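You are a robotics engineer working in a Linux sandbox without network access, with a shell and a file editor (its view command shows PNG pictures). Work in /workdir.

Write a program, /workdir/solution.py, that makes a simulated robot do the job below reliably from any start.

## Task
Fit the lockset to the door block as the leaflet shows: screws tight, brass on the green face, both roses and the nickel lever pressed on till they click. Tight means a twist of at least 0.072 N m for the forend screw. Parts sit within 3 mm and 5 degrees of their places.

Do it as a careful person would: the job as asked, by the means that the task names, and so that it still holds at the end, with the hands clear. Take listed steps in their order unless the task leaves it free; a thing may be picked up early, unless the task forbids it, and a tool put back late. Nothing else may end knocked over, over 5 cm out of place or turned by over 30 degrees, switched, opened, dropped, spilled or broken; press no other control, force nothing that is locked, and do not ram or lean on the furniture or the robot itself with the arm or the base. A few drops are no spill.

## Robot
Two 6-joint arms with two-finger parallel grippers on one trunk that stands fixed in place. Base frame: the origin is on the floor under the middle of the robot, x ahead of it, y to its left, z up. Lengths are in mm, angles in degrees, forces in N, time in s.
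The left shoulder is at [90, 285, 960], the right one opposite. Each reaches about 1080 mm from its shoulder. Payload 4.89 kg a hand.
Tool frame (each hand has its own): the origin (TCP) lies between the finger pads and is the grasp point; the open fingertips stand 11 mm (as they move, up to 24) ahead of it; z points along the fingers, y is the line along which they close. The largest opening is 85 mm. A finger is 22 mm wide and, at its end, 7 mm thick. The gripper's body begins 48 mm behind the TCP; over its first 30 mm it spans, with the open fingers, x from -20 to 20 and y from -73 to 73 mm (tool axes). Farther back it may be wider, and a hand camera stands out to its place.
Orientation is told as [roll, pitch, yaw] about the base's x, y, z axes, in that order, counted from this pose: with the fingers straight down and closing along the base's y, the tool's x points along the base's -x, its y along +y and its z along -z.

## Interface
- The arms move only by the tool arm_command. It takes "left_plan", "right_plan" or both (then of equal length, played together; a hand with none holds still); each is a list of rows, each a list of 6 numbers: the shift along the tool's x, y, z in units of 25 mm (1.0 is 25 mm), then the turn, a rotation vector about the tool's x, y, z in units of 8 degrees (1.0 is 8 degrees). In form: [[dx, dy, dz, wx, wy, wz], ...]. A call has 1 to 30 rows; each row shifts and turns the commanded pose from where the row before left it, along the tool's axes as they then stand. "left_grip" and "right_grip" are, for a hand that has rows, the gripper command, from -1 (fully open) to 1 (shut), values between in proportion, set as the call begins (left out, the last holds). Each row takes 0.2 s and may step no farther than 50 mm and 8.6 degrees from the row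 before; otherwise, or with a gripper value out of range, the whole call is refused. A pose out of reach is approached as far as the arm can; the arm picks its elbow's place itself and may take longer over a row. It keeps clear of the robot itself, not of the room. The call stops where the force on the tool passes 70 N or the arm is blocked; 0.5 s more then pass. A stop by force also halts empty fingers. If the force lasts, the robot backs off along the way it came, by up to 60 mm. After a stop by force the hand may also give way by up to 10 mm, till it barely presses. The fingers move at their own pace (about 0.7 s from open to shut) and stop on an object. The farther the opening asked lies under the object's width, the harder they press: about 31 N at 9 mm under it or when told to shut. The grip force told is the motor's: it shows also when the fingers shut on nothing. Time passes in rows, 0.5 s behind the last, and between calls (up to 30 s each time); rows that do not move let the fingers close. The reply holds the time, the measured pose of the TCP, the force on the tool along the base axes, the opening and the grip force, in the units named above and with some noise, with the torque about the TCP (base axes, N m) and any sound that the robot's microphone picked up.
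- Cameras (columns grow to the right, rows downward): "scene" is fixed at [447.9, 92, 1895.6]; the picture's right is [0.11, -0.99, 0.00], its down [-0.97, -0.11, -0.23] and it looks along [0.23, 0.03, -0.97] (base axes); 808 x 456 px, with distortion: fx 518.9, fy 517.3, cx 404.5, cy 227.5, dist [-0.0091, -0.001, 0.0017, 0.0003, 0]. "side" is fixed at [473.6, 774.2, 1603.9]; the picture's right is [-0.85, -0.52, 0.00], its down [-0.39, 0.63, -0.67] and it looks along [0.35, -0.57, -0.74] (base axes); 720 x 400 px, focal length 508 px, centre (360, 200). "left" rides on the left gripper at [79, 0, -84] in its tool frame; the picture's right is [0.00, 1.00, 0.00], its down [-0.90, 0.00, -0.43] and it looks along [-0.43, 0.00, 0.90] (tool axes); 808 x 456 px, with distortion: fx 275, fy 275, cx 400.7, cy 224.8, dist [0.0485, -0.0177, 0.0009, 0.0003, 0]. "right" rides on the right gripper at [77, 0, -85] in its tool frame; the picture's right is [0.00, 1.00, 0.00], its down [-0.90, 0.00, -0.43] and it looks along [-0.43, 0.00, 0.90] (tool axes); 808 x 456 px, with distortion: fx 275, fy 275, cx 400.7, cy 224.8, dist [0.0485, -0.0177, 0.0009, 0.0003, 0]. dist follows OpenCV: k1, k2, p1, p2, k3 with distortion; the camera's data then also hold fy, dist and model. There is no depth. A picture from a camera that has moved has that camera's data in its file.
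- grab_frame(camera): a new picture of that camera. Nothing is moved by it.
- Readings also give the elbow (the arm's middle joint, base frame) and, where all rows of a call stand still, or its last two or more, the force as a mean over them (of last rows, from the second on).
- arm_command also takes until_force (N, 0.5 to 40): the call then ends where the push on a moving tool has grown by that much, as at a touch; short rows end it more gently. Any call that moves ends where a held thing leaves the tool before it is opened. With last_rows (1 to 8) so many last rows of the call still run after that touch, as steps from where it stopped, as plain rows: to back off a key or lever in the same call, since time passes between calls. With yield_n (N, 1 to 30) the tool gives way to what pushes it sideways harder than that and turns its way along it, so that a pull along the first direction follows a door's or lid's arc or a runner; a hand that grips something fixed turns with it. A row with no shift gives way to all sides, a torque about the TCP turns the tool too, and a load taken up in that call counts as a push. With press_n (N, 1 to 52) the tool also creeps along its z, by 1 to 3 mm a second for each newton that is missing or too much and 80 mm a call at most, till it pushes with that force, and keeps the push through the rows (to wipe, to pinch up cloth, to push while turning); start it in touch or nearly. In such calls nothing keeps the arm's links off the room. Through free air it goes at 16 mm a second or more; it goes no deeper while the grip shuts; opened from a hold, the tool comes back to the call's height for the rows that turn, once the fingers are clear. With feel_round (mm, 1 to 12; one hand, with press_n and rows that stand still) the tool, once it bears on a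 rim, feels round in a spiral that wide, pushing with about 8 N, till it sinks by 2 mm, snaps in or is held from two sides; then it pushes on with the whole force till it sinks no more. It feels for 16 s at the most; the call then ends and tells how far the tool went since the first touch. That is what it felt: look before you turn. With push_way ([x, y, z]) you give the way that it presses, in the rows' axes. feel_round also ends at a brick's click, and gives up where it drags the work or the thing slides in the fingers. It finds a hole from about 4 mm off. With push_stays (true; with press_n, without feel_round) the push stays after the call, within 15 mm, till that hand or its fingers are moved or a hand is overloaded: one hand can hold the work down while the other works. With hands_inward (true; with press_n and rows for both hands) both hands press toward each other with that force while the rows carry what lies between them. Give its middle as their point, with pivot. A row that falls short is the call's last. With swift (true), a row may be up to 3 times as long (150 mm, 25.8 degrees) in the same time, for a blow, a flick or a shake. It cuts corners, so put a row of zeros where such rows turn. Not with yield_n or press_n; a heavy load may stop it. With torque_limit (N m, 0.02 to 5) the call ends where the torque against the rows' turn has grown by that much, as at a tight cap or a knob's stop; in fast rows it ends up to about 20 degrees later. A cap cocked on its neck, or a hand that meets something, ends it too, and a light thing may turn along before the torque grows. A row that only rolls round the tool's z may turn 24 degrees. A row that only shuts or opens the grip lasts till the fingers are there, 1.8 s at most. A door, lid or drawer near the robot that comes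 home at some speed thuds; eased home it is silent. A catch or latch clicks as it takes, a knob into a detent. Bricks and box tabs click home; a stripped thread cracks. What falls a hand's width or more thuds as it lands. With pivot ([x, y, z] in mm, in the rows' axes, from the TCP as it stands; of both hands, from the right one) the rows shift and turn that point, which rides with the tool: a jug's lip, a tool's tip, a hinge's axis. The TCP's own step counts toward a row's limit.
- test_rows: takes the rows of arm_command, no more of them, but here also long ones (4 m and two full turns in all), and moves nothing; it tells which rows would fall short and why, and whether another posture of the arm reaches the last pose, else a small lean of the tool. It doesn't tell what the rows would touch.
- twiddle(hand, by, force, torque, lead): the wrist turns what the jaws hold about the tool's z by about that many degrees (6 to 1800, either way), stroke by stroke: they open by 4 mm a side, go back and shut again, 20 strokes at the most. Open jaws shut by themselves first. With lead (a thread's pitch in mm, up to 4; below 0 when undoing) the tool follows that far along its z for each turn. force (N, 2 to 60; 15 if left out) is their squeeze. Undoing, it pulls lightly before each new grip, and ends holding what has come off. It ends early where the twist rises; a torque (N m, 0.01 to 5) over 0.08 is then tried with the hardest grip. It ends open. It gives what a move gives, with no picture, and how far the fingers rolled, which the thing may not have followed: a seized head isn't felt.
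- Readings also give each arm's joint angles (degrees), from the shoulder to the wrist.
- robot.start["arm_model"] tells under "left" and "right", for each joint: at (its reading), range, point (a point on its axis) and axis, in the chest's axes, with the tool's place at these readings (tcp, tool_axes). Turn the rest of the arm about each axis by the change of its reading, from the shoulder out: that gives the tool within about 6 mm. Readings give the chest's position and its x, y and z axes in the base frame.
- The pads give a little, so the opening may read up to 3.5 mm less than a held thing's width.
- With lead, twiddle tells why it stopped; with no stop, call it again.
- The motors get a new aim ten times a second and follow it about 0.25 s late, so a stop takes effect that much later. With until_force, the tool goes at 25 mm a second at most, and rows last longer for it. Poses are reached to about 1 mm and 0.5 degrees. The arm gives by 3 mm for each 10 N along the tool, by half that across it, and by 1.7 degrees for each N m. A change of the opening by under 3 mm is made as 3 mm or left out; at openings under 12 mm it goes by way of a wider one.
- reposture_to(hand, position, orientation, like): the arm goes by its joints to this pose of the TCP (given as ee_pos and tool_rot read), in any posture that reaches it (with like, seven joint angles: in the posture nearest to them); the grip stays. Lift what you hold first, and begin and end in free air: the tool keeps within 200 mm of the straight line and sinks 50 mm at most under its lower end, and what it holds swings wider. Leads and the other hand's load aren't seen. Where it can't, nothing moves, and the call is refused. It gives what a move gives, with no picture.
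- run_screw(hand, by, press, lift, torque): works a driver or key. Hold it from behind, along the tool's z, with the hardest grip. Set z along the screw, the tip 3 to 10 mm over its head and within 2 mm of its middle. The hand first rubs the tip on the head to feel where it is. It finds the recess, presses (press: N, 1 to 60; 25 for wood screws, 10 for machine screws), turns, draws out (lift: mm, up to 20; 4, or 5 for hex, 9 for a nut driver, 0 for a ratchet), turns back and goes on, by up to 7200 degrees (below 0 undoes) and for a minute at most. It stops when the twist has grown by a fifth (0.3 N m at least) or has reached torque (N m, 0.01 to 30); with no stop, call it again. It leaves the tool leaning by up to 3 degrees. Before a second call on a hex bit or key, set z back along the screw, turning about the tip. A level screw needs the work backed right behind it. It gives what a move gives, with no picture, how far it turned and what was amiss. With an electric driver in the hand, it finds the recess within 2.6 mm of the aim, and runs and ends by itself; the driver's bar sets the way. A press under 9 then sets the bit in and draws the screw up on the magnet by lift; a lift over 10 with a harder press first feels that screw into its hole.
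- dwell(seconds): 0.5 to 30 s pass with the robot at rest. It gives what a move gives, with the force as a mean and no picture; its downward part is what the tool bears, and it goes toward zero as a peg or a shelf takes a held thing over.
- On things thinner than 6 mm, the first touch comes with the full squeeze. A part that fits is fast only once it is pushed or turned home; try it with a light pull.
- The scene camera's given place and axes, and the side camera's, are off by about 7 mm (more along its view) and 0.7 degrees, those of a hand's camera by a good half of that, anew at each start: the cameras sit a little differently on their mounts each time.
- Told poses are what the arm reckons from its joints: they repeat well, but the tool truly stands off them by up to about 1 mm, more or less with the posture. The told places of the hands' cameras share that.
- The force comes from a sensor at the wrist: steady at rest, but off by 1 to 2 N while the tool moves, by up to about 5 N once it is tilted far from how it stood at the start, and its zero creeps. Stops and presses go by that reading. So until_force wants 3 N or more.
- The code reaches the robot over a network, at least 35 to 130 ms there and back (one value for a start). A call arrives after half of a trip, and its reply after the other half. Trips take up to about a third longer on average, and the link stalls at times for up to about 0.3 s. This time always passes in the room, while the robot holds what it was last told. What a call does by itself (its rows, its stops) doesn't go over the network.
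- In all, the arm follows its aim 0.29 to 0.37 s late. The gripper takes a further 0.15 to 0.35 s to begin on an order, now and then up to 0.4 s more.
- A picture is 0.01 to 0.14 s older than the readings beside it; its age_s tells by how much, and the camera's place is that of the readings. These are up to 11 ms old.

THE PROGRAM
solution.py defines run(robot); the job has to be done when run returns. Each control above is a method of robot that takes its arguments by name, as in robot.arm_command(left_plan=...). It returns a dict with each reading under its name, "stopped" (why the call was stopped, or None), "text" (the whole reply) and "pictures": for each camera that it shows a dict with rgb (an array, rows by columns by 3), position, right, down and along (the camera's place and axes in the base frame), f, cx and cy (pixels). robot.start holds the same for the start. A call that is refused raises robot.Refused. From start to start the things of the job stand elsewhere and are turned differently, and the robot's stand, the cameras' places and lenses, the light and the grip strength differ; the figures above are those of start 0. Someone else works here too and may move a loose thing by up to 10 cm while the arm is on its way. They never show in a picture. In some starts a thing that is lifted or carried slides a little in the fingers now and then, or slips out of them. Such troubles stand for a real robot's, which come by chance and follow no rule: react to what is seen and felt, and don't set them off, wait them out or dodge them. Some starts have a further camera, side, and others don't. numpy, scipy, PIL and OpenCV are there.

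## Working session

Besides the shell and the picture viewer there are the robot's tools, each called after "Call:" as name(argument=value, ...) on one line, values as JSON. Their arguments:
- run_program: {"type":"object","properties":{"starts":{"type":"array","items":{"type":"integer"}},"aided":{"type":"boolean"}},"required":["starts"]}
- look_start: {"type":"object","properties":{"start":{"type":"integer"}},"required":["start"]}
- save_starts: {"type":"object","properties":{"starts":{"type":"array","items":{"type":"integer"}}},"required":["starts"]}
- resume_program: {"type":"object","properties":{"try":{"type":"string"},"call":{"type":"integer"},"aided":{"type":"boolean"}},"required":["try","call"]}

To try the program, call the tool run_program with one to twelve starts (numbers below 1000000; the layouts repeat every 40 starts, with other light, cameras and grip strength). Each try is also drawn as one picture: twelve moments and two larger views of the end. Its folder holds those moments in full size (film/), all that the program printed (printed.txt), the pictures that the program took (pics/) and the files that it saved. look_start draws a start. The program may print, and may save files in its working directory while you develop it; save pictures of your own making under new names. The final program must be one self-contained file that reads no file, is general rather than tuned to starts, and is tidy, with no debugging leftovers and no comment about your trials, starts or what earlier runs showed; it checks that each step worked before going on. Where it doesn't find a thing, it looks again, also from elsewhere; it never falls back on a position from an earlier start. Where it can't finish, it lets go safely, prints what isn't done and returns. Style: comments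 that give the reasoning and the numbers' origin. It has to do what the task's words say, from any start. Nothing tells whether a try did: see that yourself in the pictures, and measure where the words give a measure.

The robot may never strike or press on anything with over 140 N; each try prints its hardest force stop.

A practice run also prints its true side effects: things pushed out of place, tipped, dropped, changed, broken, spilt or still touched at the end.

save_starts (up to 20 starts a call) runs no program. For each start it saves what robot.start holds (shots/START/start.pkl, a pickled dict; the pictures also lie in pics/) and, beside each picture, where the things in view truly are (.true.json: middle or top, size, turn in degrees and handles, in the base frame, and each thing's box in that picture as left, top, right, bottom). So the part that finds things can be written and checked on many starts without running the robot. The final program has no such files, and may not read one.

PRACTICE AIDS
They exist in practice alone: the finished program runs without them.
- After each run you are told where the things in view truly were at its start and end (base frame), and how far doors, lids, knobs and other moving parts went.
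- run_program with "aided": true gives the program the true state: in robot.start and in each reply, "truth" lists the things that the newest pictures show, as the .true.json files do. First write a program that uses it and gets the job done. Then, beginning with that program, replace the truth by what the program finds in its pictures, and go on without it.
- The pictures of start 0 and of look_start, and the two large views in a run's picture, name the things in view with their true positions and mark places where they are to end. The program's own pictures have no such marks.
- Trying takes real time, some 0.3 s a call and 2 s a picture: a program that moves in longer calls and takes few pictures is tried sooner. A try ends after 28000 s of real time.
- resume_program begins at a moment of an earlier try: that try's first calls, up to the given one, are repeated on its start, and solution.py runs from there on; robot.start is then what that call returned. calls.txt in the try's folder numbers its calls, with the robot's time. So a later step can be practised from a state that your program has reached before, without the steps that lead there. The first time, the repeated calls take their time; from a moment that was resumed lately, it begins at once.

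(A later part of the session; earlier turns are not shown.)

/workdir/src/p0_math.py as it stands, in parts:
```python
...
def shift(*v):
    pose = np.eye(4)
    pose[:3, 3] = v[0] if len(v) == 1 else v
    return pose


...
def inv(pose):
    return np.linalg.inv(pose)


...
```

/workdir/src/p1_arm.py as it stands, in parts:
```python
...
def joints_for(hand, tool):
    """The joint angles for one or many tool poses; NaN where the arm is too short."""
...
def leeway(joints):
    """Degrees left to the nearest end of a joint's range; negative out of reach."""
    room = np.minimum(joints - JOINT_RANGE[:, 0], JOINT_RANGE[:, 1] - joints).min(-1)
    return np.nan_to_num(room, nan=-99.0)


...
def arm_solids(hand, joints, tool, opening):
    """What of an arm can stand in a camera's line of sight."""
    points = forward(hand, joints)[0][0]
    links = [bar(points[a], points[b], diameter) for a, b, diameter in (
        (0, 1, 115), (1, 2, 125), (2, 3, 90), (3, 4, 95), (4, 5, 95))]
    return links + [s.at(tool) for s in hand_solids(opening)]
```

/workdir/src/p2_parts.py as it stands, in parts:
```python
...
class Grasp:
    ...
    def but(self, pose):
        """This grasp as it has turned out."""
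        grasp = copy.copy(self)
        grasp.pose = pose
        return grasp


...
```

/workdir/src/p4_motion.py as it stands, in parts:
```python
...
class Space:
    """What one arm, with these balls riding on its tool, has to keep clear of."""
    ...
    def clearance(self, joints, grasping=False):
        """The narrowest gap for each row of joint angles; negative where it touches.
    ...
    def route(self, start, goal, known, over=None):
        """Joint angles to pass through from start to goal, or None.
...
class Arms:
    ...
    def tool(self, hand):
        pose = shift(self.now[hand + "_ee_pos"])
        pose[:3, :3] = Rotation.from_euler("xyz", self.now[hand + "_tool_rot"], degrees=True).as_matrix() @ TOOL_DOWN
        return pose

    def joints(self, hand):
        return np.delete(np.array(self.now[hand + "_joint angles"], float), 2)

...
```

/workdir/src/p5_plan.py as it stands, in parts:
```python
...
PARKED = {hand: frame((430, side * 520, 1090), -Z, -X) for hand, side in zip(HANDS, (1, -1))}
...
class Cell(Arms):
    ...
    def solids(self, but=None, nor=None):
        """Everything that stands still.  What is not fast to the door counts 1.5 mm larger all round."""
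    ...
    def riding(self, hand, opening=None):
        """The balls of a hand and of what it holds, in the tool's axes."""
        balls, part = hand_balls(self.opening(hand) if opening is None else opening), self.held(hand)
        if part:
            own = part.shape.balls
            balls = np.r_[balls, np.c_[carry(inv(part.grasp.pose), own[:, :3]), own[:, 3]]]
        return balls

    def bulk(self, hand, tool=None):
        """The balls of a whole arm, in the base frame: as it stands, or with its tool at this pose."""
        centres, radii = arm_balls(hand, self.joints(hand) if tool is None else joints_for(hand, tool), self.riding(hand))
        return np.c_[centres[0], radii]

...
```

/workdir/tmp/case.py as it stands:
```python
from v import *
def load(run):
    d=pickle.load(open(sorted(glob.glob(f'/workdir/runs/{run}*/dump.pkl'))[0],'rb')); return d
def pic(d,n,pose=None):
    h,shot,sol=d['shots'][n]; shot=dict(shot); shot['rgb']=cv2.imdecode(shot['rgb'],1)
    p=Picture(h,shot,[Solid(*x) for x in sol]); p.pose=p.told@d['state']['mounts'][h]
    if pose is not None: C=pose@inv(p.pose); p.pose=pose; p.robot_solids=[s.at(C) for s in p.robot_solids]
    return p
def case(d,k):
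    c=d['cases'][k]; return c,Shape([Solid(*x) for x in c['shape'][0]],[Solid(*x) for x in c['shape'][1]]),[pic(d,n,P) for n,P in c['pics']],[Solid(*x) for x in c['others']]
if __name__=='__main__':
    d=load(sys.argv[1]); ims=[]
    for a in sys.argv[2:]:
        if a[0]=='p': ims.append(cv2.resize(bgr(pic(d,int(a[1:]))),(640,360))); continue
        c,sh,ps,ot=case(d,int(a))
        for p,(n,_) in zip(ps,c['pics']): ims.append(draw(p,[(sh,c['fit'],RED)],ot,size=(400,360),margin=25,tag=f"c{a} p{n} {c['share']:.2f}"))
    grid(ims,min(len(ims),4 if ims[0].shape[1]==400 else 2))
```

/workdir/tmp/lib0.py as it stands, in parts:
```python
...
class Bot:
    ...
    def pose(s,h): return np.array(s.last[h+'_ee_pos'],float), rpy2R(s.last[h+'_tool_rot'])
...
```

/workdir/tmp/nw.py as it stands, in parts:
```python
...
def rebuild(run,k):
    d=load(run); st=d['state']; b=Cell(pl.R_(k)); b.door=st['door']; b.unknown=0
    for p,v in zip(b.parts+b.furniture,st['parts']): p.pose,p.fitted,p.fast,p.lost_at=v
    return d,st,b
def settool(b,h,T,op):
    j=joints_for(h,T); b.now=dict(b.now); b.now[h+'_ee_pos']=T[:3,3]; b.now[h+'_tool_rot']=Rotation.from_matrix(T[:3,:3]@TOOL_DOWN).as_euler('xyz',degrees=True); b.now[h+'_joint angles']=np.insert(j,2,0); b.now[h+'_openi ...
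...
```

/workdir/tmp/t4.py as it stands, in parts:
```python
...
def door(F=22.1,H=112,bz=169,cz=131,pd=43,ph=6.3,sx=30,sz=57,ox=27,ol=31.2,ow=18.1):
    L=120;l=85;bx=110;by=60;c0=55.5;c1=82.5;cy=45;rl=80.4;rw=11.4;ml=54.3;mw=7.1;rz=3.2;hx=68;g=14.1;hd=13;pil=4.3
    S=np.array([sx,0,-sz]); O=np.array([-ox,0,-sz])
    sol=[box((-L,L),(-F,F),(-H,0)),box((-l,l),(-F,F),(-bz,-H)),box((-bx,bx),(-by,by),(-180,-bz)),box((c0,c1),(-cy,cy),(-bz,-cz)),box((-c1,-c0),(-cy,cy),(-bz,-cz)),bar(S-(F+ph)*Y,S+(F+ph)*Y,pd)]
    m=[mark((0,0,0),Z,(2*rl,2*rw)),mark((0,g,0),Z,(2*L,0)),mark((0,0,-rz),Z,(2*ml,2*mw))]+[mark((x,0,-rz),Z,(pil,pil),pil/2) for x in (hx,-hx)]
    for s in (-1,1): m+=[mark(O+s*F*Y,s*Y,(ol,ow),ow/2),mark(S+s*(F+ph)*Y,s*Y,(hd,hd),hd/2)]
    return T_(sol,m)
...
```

View /workdir/runs/071_start39/film.png

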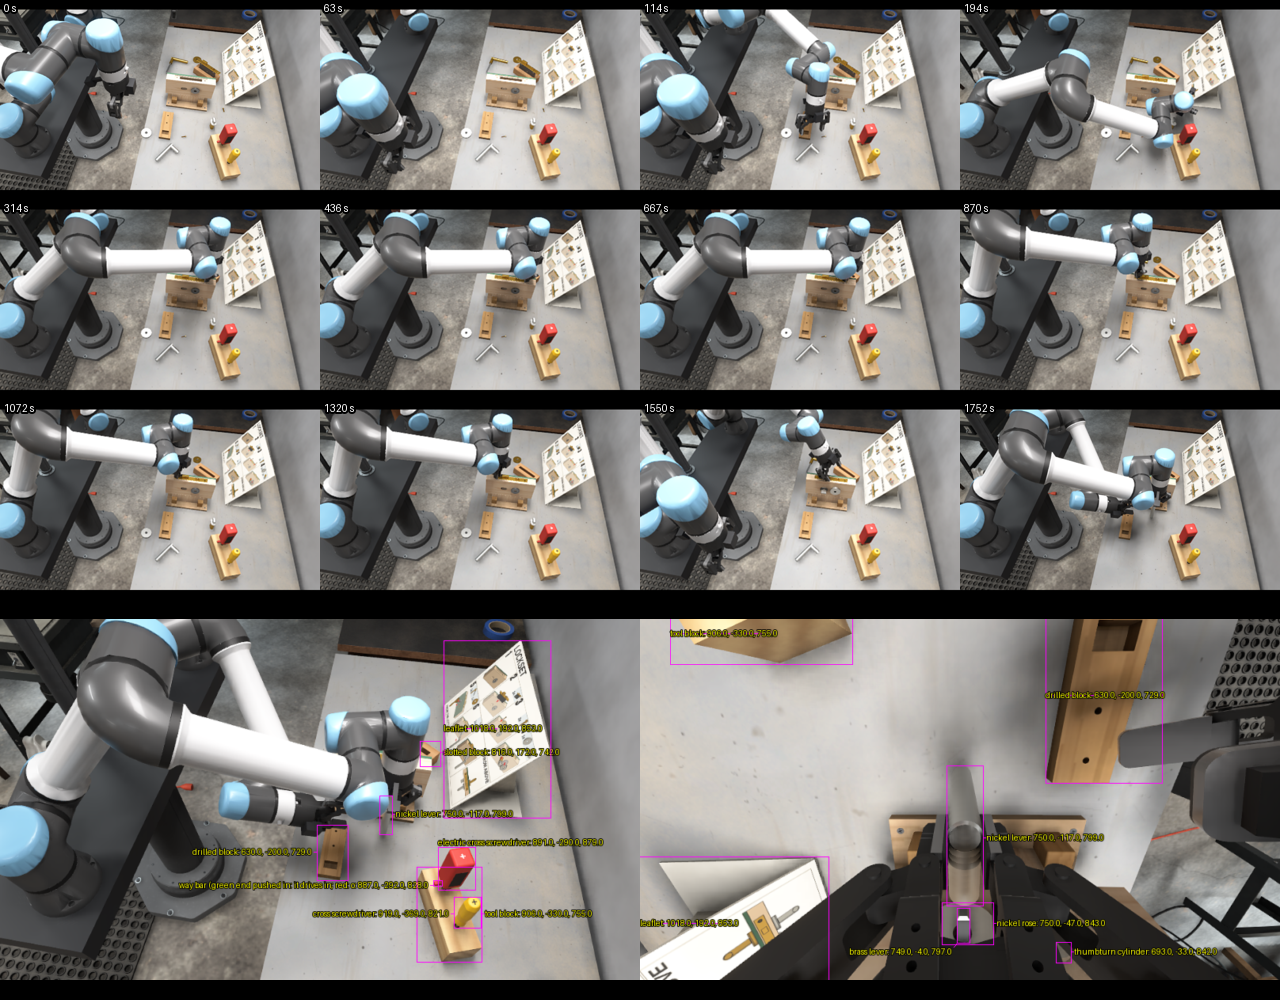

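```bash
cd /workdir/tmp; sed -n 785,799p ../runs/071_start39/calls.txt | cut -c1-100; cat > rt.py <<'E'
from nw import *
d,st,b=rebuild('071_start39',39)
def put(n,op):
    p=pic(d,n); settool(b,p.hand,p.told@inv(st['lenses'][p.hand]),op); print(n,p.hand,b.joints(p.hand).round(),b.tool(p.hand)[:3,3],b.tool(p.hand)[:3,2])
put(62,18.7); prev=b.joints('left'); put(65,18.7)
lev=b.parts[7]; lev.hand='right'; lev.pose=None; g=lev.grasps[0].but(inv(b.door@lev.home@shift(0,0,38))@b.tool('right')); lev.grasp=g
P=joints_for('left',PARKED['left'])
for n,m in ((64,65),(66,67)):
    put(n,85); put(m,18.7); a=b.joints('left')
    sp=Space('left',b.riding('left'),b.solids(),b.bulk('right'))
    print('gap',sp.clearance(np.array([a,P,prev])),leeway(a))
    print(sp.clearance(np.linspace(a,P,20)).round())
    t=time.time(); print('out',sp.route(a,P,a[None]),time.time()-t); r=sp.route(P,a,P[None]); print('in',r)
    if r is not None:
        print([sp.clearance(np.linspace(u,v,30)).min().round(1) for u,v in zip(r,r[1:])]); print('back',sp.route(a,P,r))
E
python rt.py
```

```text
785 1680.9 s arm_command
786 1682.2 s arm_command
787 1683.7 s arm_command
788 1690.7 s arm_command
789 1693.3 s arm_command
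790 1703.9 s arm_command
791 1708.3 s arm_command
792 1708.3 s grab_frame
793 1708.5 s grab_frame
794 1720.1 s arm_command
795 1721.6 s arm_command
796 1721.7 s grab_frame
797 1721.8 s grab_frame
798 1751.9 s grab_frame
62 left [   2.   32.   89.  112.   54. -110.] [679.31 117.88 913.19] [-0.15 -0.58 -0.8 ]
65 right [ 13.  42.  75. 117.  90. -77.] [ 749.78 -129.49  853.24] [ 0. -0. -1.]
64 left [ 49.  65.  66. 176. 147. -59.] [ 663.62 -175.65  858.56] [ 0.89  0.26 -0.39]
65 right [ 13.  42.  75. 117.  90. -77.] [ 749.78 -129.49  853.24] [ 0. -0. -1.]
gap [ 19.35 117.02  65.42] 17.075418749634025
[ 19. -25. -32. -27. -16.  31.  81.  87.  92.  96. 100. 104. 107. 109. 112. 113. 115. 116. 116. 117.]
out [[ 49.27  65.04  65.93 175.58 146.92 -59.02]
 [ 47.43  19.92 110.68 154.78 114.21 -23.15]
 [-35.59 -18.04 112.74  94.7   90.   -35.59]] 6.2234838008880615
in [[-35.59 -18.04 112.74  94.7   90.   -35.59]
 [ 39.98  30.15  96.1  111.21 105.07 -19.69]
 [ 56.58  56.61  74.2  165.96 151.63 -48.03]
 [ 49.27  65.04  65.93 175.58 146.92 -59.02]]
[np.float64(69.5), np.float64(26.5), np.float64(19.3)]
back [[ 49.27  65.04  65.93 175.58 146.92 -59.02]
 [ 56.58  56.61  74.2  165.96 151.63 -48.03]
 [ 39.98  30.15  96.1  111.21 105.07 -19.69]
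 [-35.59 -18.04 112.74  94.7   90.   -35.59]]
66 left [ 49.  65.  65. 175. 147. -59.] [ 664.8  -177.38  858.54] [ 0.89  0.26 -0.39]
67 right [ 13.  43.  73. 115.  92. -77.] [ 749.46 -127.77  855.43] [-0.   -0.04 -1.  ]
gap [ 17.87 117.02  65.42] 17.090041721825344
[ 18. -25. -35. -30. -26.  20.  73.  87.  92.  96. 100. 104. 107. 109. 112. 113. 115. 116. 116. 117.]
out [[ 49.29  65.26  65.41 175.26 146.91 -58.99]
 [ 47.45  20.02 110.61 154.53 114.2  -23.15]
 [-35.59 -18.04 112.74  94.7   90.   -35.59]] 6.291316509246826
in [[-35.59 -18.04 112.74  94.7   90.   -35.59]
 [ 39.99  30.25  95.88 111.17 105.07 -19.69]
 [ 56.57  56.82  73.73 165.71 151.6  -48.05]
 [ 49.29  65.26  65.41 175.26 146.91 -58.99]]
[np.float64(68.3), np.float64(26.4), np.float64(17.9)]
back [[ 49.29  65.26  65.41 175.26 146.91 -58.99]
 [ 56.57  56.82  73.73 165.71 151.6  -48.05]
 [ 39.99  30.25  95.88 111.17 105.07 -19.69]
 [-35.59 -18.04 112.74  94.7   90.   -35.59]]
```

```bash
cd /workdir/tmp; cat >> rt.py <<'E'
print('----')
for n in (63,64,66):
    rs=d['shots'][n][2]; print(n,[x[0][:3,3].round() for x in rs[:5]],[x[0][:3,3].round() for x in rs[13:18]])
print([s.pose[:3,3].round() for s in arm_solids('left',b.joints('left'),b.tool('left'),85)[:5]],[s.pose[:3,3].round() for s in arm_solids('right',b.joints('right'),b.tool('right'),85)[:5]])
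print(st['unknown'],[(p.name,p.pose is not None,p.fitted) for p in b.parts+b.furniture])
E
sed -i 's/^for n,m in ((64,65),(66,67)):/for n,m in ((66,67),):/; s/^    t=time.time(); print(.out.*$/    r=None/' rt.py; python rt.py; awk '$1>=797' ../runs/071_start39/log.txt | sed -E 's/ +/ /g' | cut -c1-150 | tail -22
```

```text
62 left [   2.   32.   89.  112.   54. -110.] [679.31 117.88 913.19] [-0.15 -0.58 -0.8 ]
65 right [ 13.  42.  75. 117.  90. -77.] [ 749.78 -129.49  853.24] [ 0. -0. -1.]
66 left [ 49.  65.  65. 175. 147. -59.] [ 664.8  -177.38  858.54] [ 0.89  0.26 -0.39]
67 right [ 13.  43.  73. 115.  92. -77.] [ 749.46 -127.77  855.43] [-0.   -0.04 -1.  ]
gap [ 17.87 117.02  65.42] 17.090041721825344
[ 18. -25. -35. -30. -26.  20.  73.  87.  92.  96. 100. 104. 107. 109. 112. 113. 115. 116. 116. 117.]
----
63 [array([ 166.,  277., 1141.]), array([ 281.,  338., 1321.]), array([ 452.,  397., 1222.]), array([ 619.,  326., 1123.]), array([ 665.,  261., 1115.])] [array([ 139., -258., 1138.]), array([ 267., -293., 1316.]), array([ 409., -324., 1169.]), array([ 520., -231., 1022.]), array([ 542., -160., 1054.])]
64 [array([  81.,  184., 1050.]), array([ 256.,   81., 1140.]), array([ 402.,   11., 1011.]), array([ 450., -142.,  882.]), array([ 426., -210.,  917.])] [array([ 170., -254., 1117.]), array([ 324., -287., 1273.]), array([ 509., -312., 1184.]), array([ 666., -212., 1095.]), array([ 701., -139., 1096.])]
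66 [array([  81.,  184., 1049.]), array([ 257.,   80., 1138.]), array([ 403.,   10., 1010.]), array([ 452., -144.,  883.]), array([ 427., -212.,  918.])] [array([ 169., -252., 1116.]), array([ 325., -282., 1271.]), array([ 511., -305., 1185.]), array([ 668., -203., 1099.]), array([ 701., -129., 1098.])]
[array([  81.,  184., 1049.]), array([ 257.,   80., 1138.]), array([ 403.,   10., 1010.]), array([ 452., -144.,  882.]), array([ 427., -212.,  918.])] [array([ 169., -252., 1116.]), array([ 325., -282., 1271.]), array([ 511., -305., 1185.]), array([ 667., -202., 1098.]), array([ 701., -129., 1098.])]
0 [('mortise lock', True, True), ('far forend screw', True, True), ('near forend screw', True, True), ('nickel rose', True, True), ('thumbturn cylinder', True, True), ('brass rose', True, True), ('brass lever', True, True), ('nickel lever', False, False), ('leaflet', True, False), ('tool block', True, False), ('slotted block', True, False), ('drilled block', True, False)]
 797 1722 chain 0.7 rlr
 797 1722 > hand_over nickel lever left G(w19 z[0.0, -1.0, 0.0] f0) [ 708.2 -195. 852.7]
 797 1722 ! hand_over there is no free way for the left hand
 797 1722 ! fit_part there is no free way for the left hand
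 797 1722 > fit_part nickel lever
 797 1722 > clear_way nickel lever
 797 1722 chain 1.1 rlr
 797 1722 > hand_over nickel lever left G(w19 z[0.0, 0.0, -1.0] f0) [ 656. -223.8 802.3]
 797 1722 ! hand_over there is no free way for the left hand
 797 1722 ! fit_part there is no free way for the left hand
 797 1722 > lay_down nickel lever
 797 1722 ! lay_down there is no free way for the left hand
 797 1722 > lay_down nickel lever
 797 1722 ! lay_down there is no free way for the left hand
 797 1722 > lay_down nickel lever
 797 1722 ! lay_down there is no free way for the left hand
 797 1722 > lay_down nickel lever
 797 1722 ! lay_down there is no free way for the left hand
 797 1722 > lay_down nickel lever
 797 1722 ! lay_down there is no free way for the left hand
 797 1722 > lay_down nickel lever
 797 1722 ! lay_down there is no free way for the left hand
```

```bash
cd /workdir/tmp; cat > rt2.py <<'E'
from nw import *
d,st,b=rebuild('071_start39',39)
def put(n,op):
    p=pic(d,n); settool(b,p.hand,p.told@inv(st['lenses'][p.hand]),op)
put(62,30); T=b.tool('left')
P=joints_for('left',PARKED['left'])
put(65,18.7); lev=b.parts[7]; lev.hand='right'; lev.pose=None; g=lev.grasps[0].but(inv(b.door@lev.home@shift(0,0,38))@b.tool('right')); lev.grasp=g
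put(64,85); a=b.joints('left')
sp=Space('left',b.riding('left'),b.solids(),b.bulk('right'))
for s0 in (joints_for('left',T),joints_for('left',T@shift(0,0,-40)),P):
    t=time.time(); r=sp.route(s0,a,s0[None]); print('in',None if r is None else r.round(),time.time()-t)
    if r is not None:
        print([sp.clearance(np.linspace(u,v,30)).min().round(1) for u,v in zip(r,r[1:])]); t=time.time(); q=sp.route(a,P,r); print('back',None if q is None else len(q),time.time()-t)
E
python rt2.py; grep -n -E '^ *78[6-9]|^ *79[0-3]' ../runs/071_start39/log.txt | sed -E 's/ +/ /g' | cut -c1-150
```

```text
in [[   2.   32.   89.  112.   54. -110.]
 [  24.   16.  106.  126.   40.  -86.]
 [  53.   61.   70.  172.  149.  -55.]
 [  49.   65.   66.  176.  147.  -59.]] 6.4131669998168945
[np.float64(36.6), np.float64(23.5), np.float64(19.3)]
back 4 9.84101414680481
in [[   0.   30.   86.  106.   55. -113.]
 [  12.   25.   85.  106.   58. -130.]
 [  46.   39.   91.  106.   38. -126.]
 [  54.   54.   73.  167.  150.  -53.]
 [  49.   65.   66.  176.  147.  -59.]] 2.570340871810913
[np.float64(75.8), np.float64(20.5), np.float64(29.9), np.float64(19.3)]
back 4 8.976359605789185
in [[-36. -18. 113.  95.  90. -36.]
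 [ 40.  30.  96. 111. 105. -20.]
 [ 57.  57.  74. 166. 152. -48.]
 [ 49.  65.  66. 176. 147. -59.]] 2.507068395614624
[np.float64(69.5), np.float64(26.5), np.float64(19.3)]
back 4 2.664674758911133
768: 786 1682 grip left 30.7 = 30.8
769: 787 1684 chain 22.0 r
770: 787 1684 > insert nickel lever
771: 787 1684 > aim nickel lever
772: 793 1708 reg c72 pic64l 0.71 n620 [ 0.3 0.4 -0.1 0.1 -0. -0.2]
773: 793 1708 reg c73 pic65r 0.88 n205 [-0.2 -0.5 0.6 -0. 0. 0.1]
774: 793 1708 gauge c74 [pic64l pic65r] 0.76 n285 step [-0.2 0.8 2.1 0.4 2.4 -0. ] rel [-0.2 0.2 39.2 0.4 2.4 0.3] E[ 0.4 -0.9 0.2]
775: 793 1708 ! aim there is no free way for the left hand
776: 793 1708 ! insert there is no free way for the left hand
777: 793 1708 ! fit_part there is no free way for the left hand
778: 793 1708 > fit_part nickel lever
779: 793 1708 > clear_way nickel lever
780: 793 1708 chain 22.0 r
781: 793 1708 > insert nickel lever
782: 793 1708 > aim nickel lever
```

```bash
cd /workdir; for r in 071_start35 071_start37 069_start34 068_start18 069_start24; do echo == $r; grep -n -E 'inspect c.*797|> square' runs/$r/log.txt | tail -3 | sed -E 's/ +/ /g' | cut -c1-170;  grep -A6 '> square' runs/$r/log.txt | sed -E 's/ +/ /g' | cut -c1-150; done; echo; grep -B3 -A3 "out of the left arm" runs/071_start38/log.txt | sed -E 's/ +/ /g' | cut -c1-170 | head -20
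```

```text
== 071_start35
728: 763 1735 inspect c73 0.5 0.87 n210 E[1.2 1.6 1.5] [[845.0, 139.0, 797.0]]
761: 805 1840 inspect c82 1.6 0.53 n289 E[ 1.7 -2.1 1.5] [[789.0, 87.0, 797.0]]
762: 806 1845 > square nickel lever
 806 1845 > square nickel lever
 810 1858 grip left 0 = 18.8
 811 1859 grip left 38.7 = 39.2
 815 1870 refit slotted block c83 [pic79l] Fit([1005.3 167. 720.7] 0.98 n106) E[-1.7 0.9 0.7]
 815 1870 > fit_part thumbturn cylinder
 815 1870 > fasten thumbturn cylinder
 815 1870 > inspect thumbturn cylinder
== 071_start37
730: 779 1622 inspect c64 1.0 0.84 n201 E[-0.7 1.9 1.5] [[750.0, 146.0, 797.0]]
772: 832 1760 inspect c76 1.5 0.65 n287 E[ 0.3 -0. 1.5] [[749.0, 69.0, 797.0]]
773: 833 1764 > square nickel lever
 833 1764 > square nickel lever
 837 1776 grip left 0 = 18.7
 838 1778 grip left 38.7 = 39.4
 841 1784 refit slotted block c77 [pic72l] Fit([803.4 342.1 720.2] 0.98 n108) E[-0.6 0.3 0.2]
 841 1784 > slide slotted block arr arr
 841 1784 > take slotted block left G(w60 z[0.0, 0.0, -1.0] f1) [803.4 342.1 720.2]
 843 1787 refit slotted block c78 [pic73l] Fit([803.9 341.6 720.2] 0.96 n144) E[-0.2 -0.3 0.2]
== 069_start34
723: 734 1600 inspect c71 0.9 0.88 n218 E[0.7 0.6 0.7] [[846.0, 68.0, 797.0]]
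755: 775 1697 inspect c80 1.2 0.55 n289 E[ 2. -2.8 0.7] [[789.0, 16.0, 797.0]]
756: 776 1702 > square nickel lever
 776 1702 > square nickel lever
 780 1714 grip left 0 = 18.9
 781 1716 grip left 38.7 = 38.8
 782 1717 > put_back
 784 1723 refit slotted block c81 [pic71l] Fit([1018. 161.2 719.9] 0.99 n110) E[ 0. -0.7 -0.1]
 784 1723 > fit_part thumbturn cylinder
 784 1723 > fasten thumbturn cylinder
== 068_start18
655: 699 1467 inspect c65 0.9 0.86 n201 E[0.1 2.6 1.2] [[846.0, 209.0, 797.0]]
783: 818 1776 inspect c87 1.4 0.59 n290 E[ 0.5 -0.1 1.2] [[790.0, 156.0, 797.0]]
784: 819 1783 > square nickel lever
 819 1783 > square nickel lever
 823 1794 grip left 0 = 19.1
 824 1795 grip left 38.7 = 38.9
 825 1796 > put_back
 827 1803 refit slotted block c88 [pic96l] Fit([996.7 234.4 720.3] 0.98 n106) E[-1.4 1.5 0.3]
 827 1803 > slide slotted block arr arr
 827 1803 > take slotted block left G(w60 z[0.0, 0.0, -1.0] f1) [996.7 234.4 720.3]
== 069_start24
744: 785 1623 inspect c66 0.7 0.72 n203 E[-0.1 1.2 1.3] [[750.0, 146.0, 797.0]]
780: 826 1721 inspect c75 1.8 0.75 n281 E[-0.2 -0.7 1.3] [[750.0, 69.0, 797.0]]
781: 827 1727 > square nickel lever
 827 1727 > square nickel lever
 831 1738 grip left 0 = 18.6
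 832 1740 grip left 38.7 = 39.1
 833 1741 > put_back
 835 1748 refit slotted block c76 [pic66l] Fit([842.6 280. 720.1] 0.97 n106) E[0.6 0. 0.1]
 835 1748 > slide slotted block arr arr
 835 1748 > take slotted block left G(w60 z[0.0, 0.0, -1.0] f1) [842.6 280. 720.1]

 732 1558 chain 11.0 rl
 732 1558 > hand_over brass lever left G(w19 z[1.0, 0.0, 0.0] f1) [774.2 -63.6 861.9]
 736 1577 gauge c59 [pic54r] 0.79 n94 step [ 7.8 0.5 -7.5 -0.3 -7.7 0.1] rel [ -10.4 22.7 -231.9 -74. 4.5 49.5] E[3.2 0.4 2.1]
 736 1577 ! hand_over a pose is out of the left arm's reach
 736 1577 ! fit_part a pose is out of the left arm's reach
 736 1577 > fit_part brass lever
 736 1577 > clear_way brass lever
 736 1577 chain 10.5 rl
```

```bash
cd /workdir; awk '$1>=90' runs/071_start36/log.txt | grep -E '!|> (take|make_room|lay_down|put|find|slide|hand_over|insert)|seek' | sed -E 's/ +/ /g; s/forend //' | cut -c1-190 | head -70
```

```text
 91 255 seek far screw 5 [ 720.4 -183.1 725.8] E[ 0.1 -1.8 1.4]
 91 255 > take far screw right G(w9 z[-0.99, 0.0, -0.11] f0) [ 720.4 -183.1 725.8]
 99 272 > lay_down far screw
 100 276 > put far screw [ 801.8 -170.1 725.2]
 103 282 > take far screw right G(w9 z[-0.97, 0.0, -0.24] f1) [ 801.7 -170.1 725.2]
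 111 298 > insert far screw
 402 900 > take near screw left G(w9 z[-0.99, 0.0, -0.11] f1) [638.7 84.4 725. ]
 411 921 > insert near screw
 718 1547 > take nickel rose right G(w52 z[-0.77, 0.0, -0.64] f1) [726.1 82.8 720.5]
 724 1562 > insert nickel rose
 741 1606 > take thumbturn cylinder right G(w10 z[0.42, 0.0, -0.91] f1) [623.7 -38.2 766.1]
 747 1618 > hand_over thumbturn cylinder left G(w30 z[0.0, 1.0, 0.0] f0) [708.2 232.2 870.8]
 757 1637 > hand_over thumbturn cylinder right G(w28 z[0.0, -0.64, -0.77] f1) [692.9 267.6 850.3]
 767 1651 > insert thumbturn cylinder
 768 1658 !! SLIP? right [ 744.6 -178.6 884.7] door [ -26.2 -157.5 -15.6] stopped in row 30 (right hand): the held thing left the tool; the commanded pose is now the measured one thud ['stop
 768 1658 ! aim the thumbturn cylinder has slipped out of the right hand
 768 1658 ! insert the thumbturn cylinder has slipped out of the right hand
 768 1658 ! fit_part the thumbturn cylinder has slipped out of the right hand
 768 1658 > find thumbturn cylinder
 788 1721 seek thumbturn cylinder 9 None 
 806 1781 seek thumbturn cylinder 17 None 
 822 1830 seek thumbturn cylinder 24 None 
 829 1848 seek thumbturn cylinder 27 None 
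 834 1872 seek thumbturn cylinder 29 None 
 834 1872 > make_room thumbturn cylinder
 834 1872 > slide slotted block [] []
 834 1872 ! slide the slotted block cannot be slid
 834 1872 > slide tool block [] []
 834 1872 ! slide the tool block cannot be slid
 834 1872 ! make_room no hand can get at the thumbturn cylinder
 834 1872 ! fit_part no hand can get at the thumbturn cylinder
 834 1872 > find thumbturn cylinder
 854 1939 seek thumbturn cylinder 9 None 
 870 1981 seek thumbturn cylinder 17 None 
 889 2045 seek thumbturn cylinder 26 None 
 905 2098 seek thumbturn cylinder 33 None 
 905 2098 > take thumbturn cylinder right G(w23 z[-0.87, -0.5, 0.0] f0) [ 699.9 -117.3 739.9]
 913 2122 ! take the right hand got no proper hold of the thumbturn cylinder
 913 2122 ! fit_part the right hand got no proper hold of the thumbturn cylinder
 913 2122 > find thumbturn cylinder
 931 2167 seek thumbturn cylinder 9 None 
 944 2211 seek thumbturn cylinder 15 None 
 960 2258 seek thumbturn cylinder 22 None 
 960 2258 > take thumbturn cylinder left G(w30 z[0.0, 1.0, 0.0] f0) [ 700.3 -111.3 732.6]
 968 2280 > hand_over thumbturn cylinder right G(w28 z[0.0, -0.64, -0.77] f1) [692.9 267.6 850.3]
 978 2303 > insert thumbturn cylinder
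 996 2352 > take brass rose left G(w52 z[0.57, 0.0, -0.82] f1) [768. 252.7 719.6]
1003 2369 > insert brass rose
1020 2412 > slide slotted block arr arr
1020 2412 > take slotted block left G(w60 z[0.0, 0.0, -1.0] f1) [852.3 153.4 719.8]
1027 2428 > put slotted block [896. 152. 719.9]
1032 2437 > take brass lever left G(w19 z[0.0, 1.0, 0.0] f0) [599.4 244.2 728.6]
1038 2449 > hand_over brass lever right G(w18 z[0.93, -0.37, 0.0] f1) [749.9 209.6 937.2]
1048 2467 > insert brass lever
1066 2517 > take nickel lever right G(w19 z[-0.42, -0.91, 0.0] f0) [ 668.5 -360.8 728.3]
1072 2530 > hand_over nickel lever left G(w19 z[0.0, 1.0, 0.0] f0) [608.1 244.9 822.1]
1073 2537 !! SLIP? right [670. 167.6 909.7] door [-101.5 188.6 9.4] stopped in row 25 (right hand): the held thing left the tool; the commanded pose is now the measured one thud ['stopped in
1073 2537 ! hand_over the nickel lever has slipped out of the right hand
1073 2537 ! fit_part the nickel lever has slipped out of the right hand
1073 2537 > find nickel lever
1092 2593 seek nickel lever 9 None 
1104 2624 seek nickel lever 15 None 
1104 2624 > take nickel lever left G(w19 z[0.0, 1.0, 0.0] f0) [624. 171.1 729.1]
1110 2636 > hand_over nickel lever right G(w19 z[1.0, 0.0, 0.0] f1) [739. 80. 940.8]
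1120 2653 > insert nickel lever
1155 2750 > slide slotted block arr arr
1155 2750 > take slotted block left G(w60 z[0.0, 0.0, -1.0] f1) [896.3 151.1 720. ]
1164 2774 > put slotted block [854.7 154.1 721.2]
```

```bash
cd /workdir; wc -l src/*; cat be.sh
```

```text
   125 src/dev.py
     1 src/e_0.py
    29 src/e_1.py
    17 src/e_10.py
    21 src/e_11.py
    12 src/e_1b.py
     7 src/e_2.py
    15 src/e_3.py
     7 src/e_4.py
    20 src/e_5.py
     7 src/e_6.py
    15 src/e_7.py
    17 src/e_8.py
     9 src/e_9.py
    46 src/e_d.py
    22 src/e_g.py
    18 src/e_h.py
    26 src/e_t.py
    58 src/e_x.py
    17 src/e_y.py
   158 src/p0_math.py
   134 src/p1_arm.py
   270 src/p2_parts.py
   476 src/p3_vision.py
   194 src/p4_motion.py
   322 src/p5_plan.py
   336 src/p6_eyes.py
   547 src/p7_job.py
  2926 total
cd /workdir/src; cat p?_*.py $1 > ../solution.py
```

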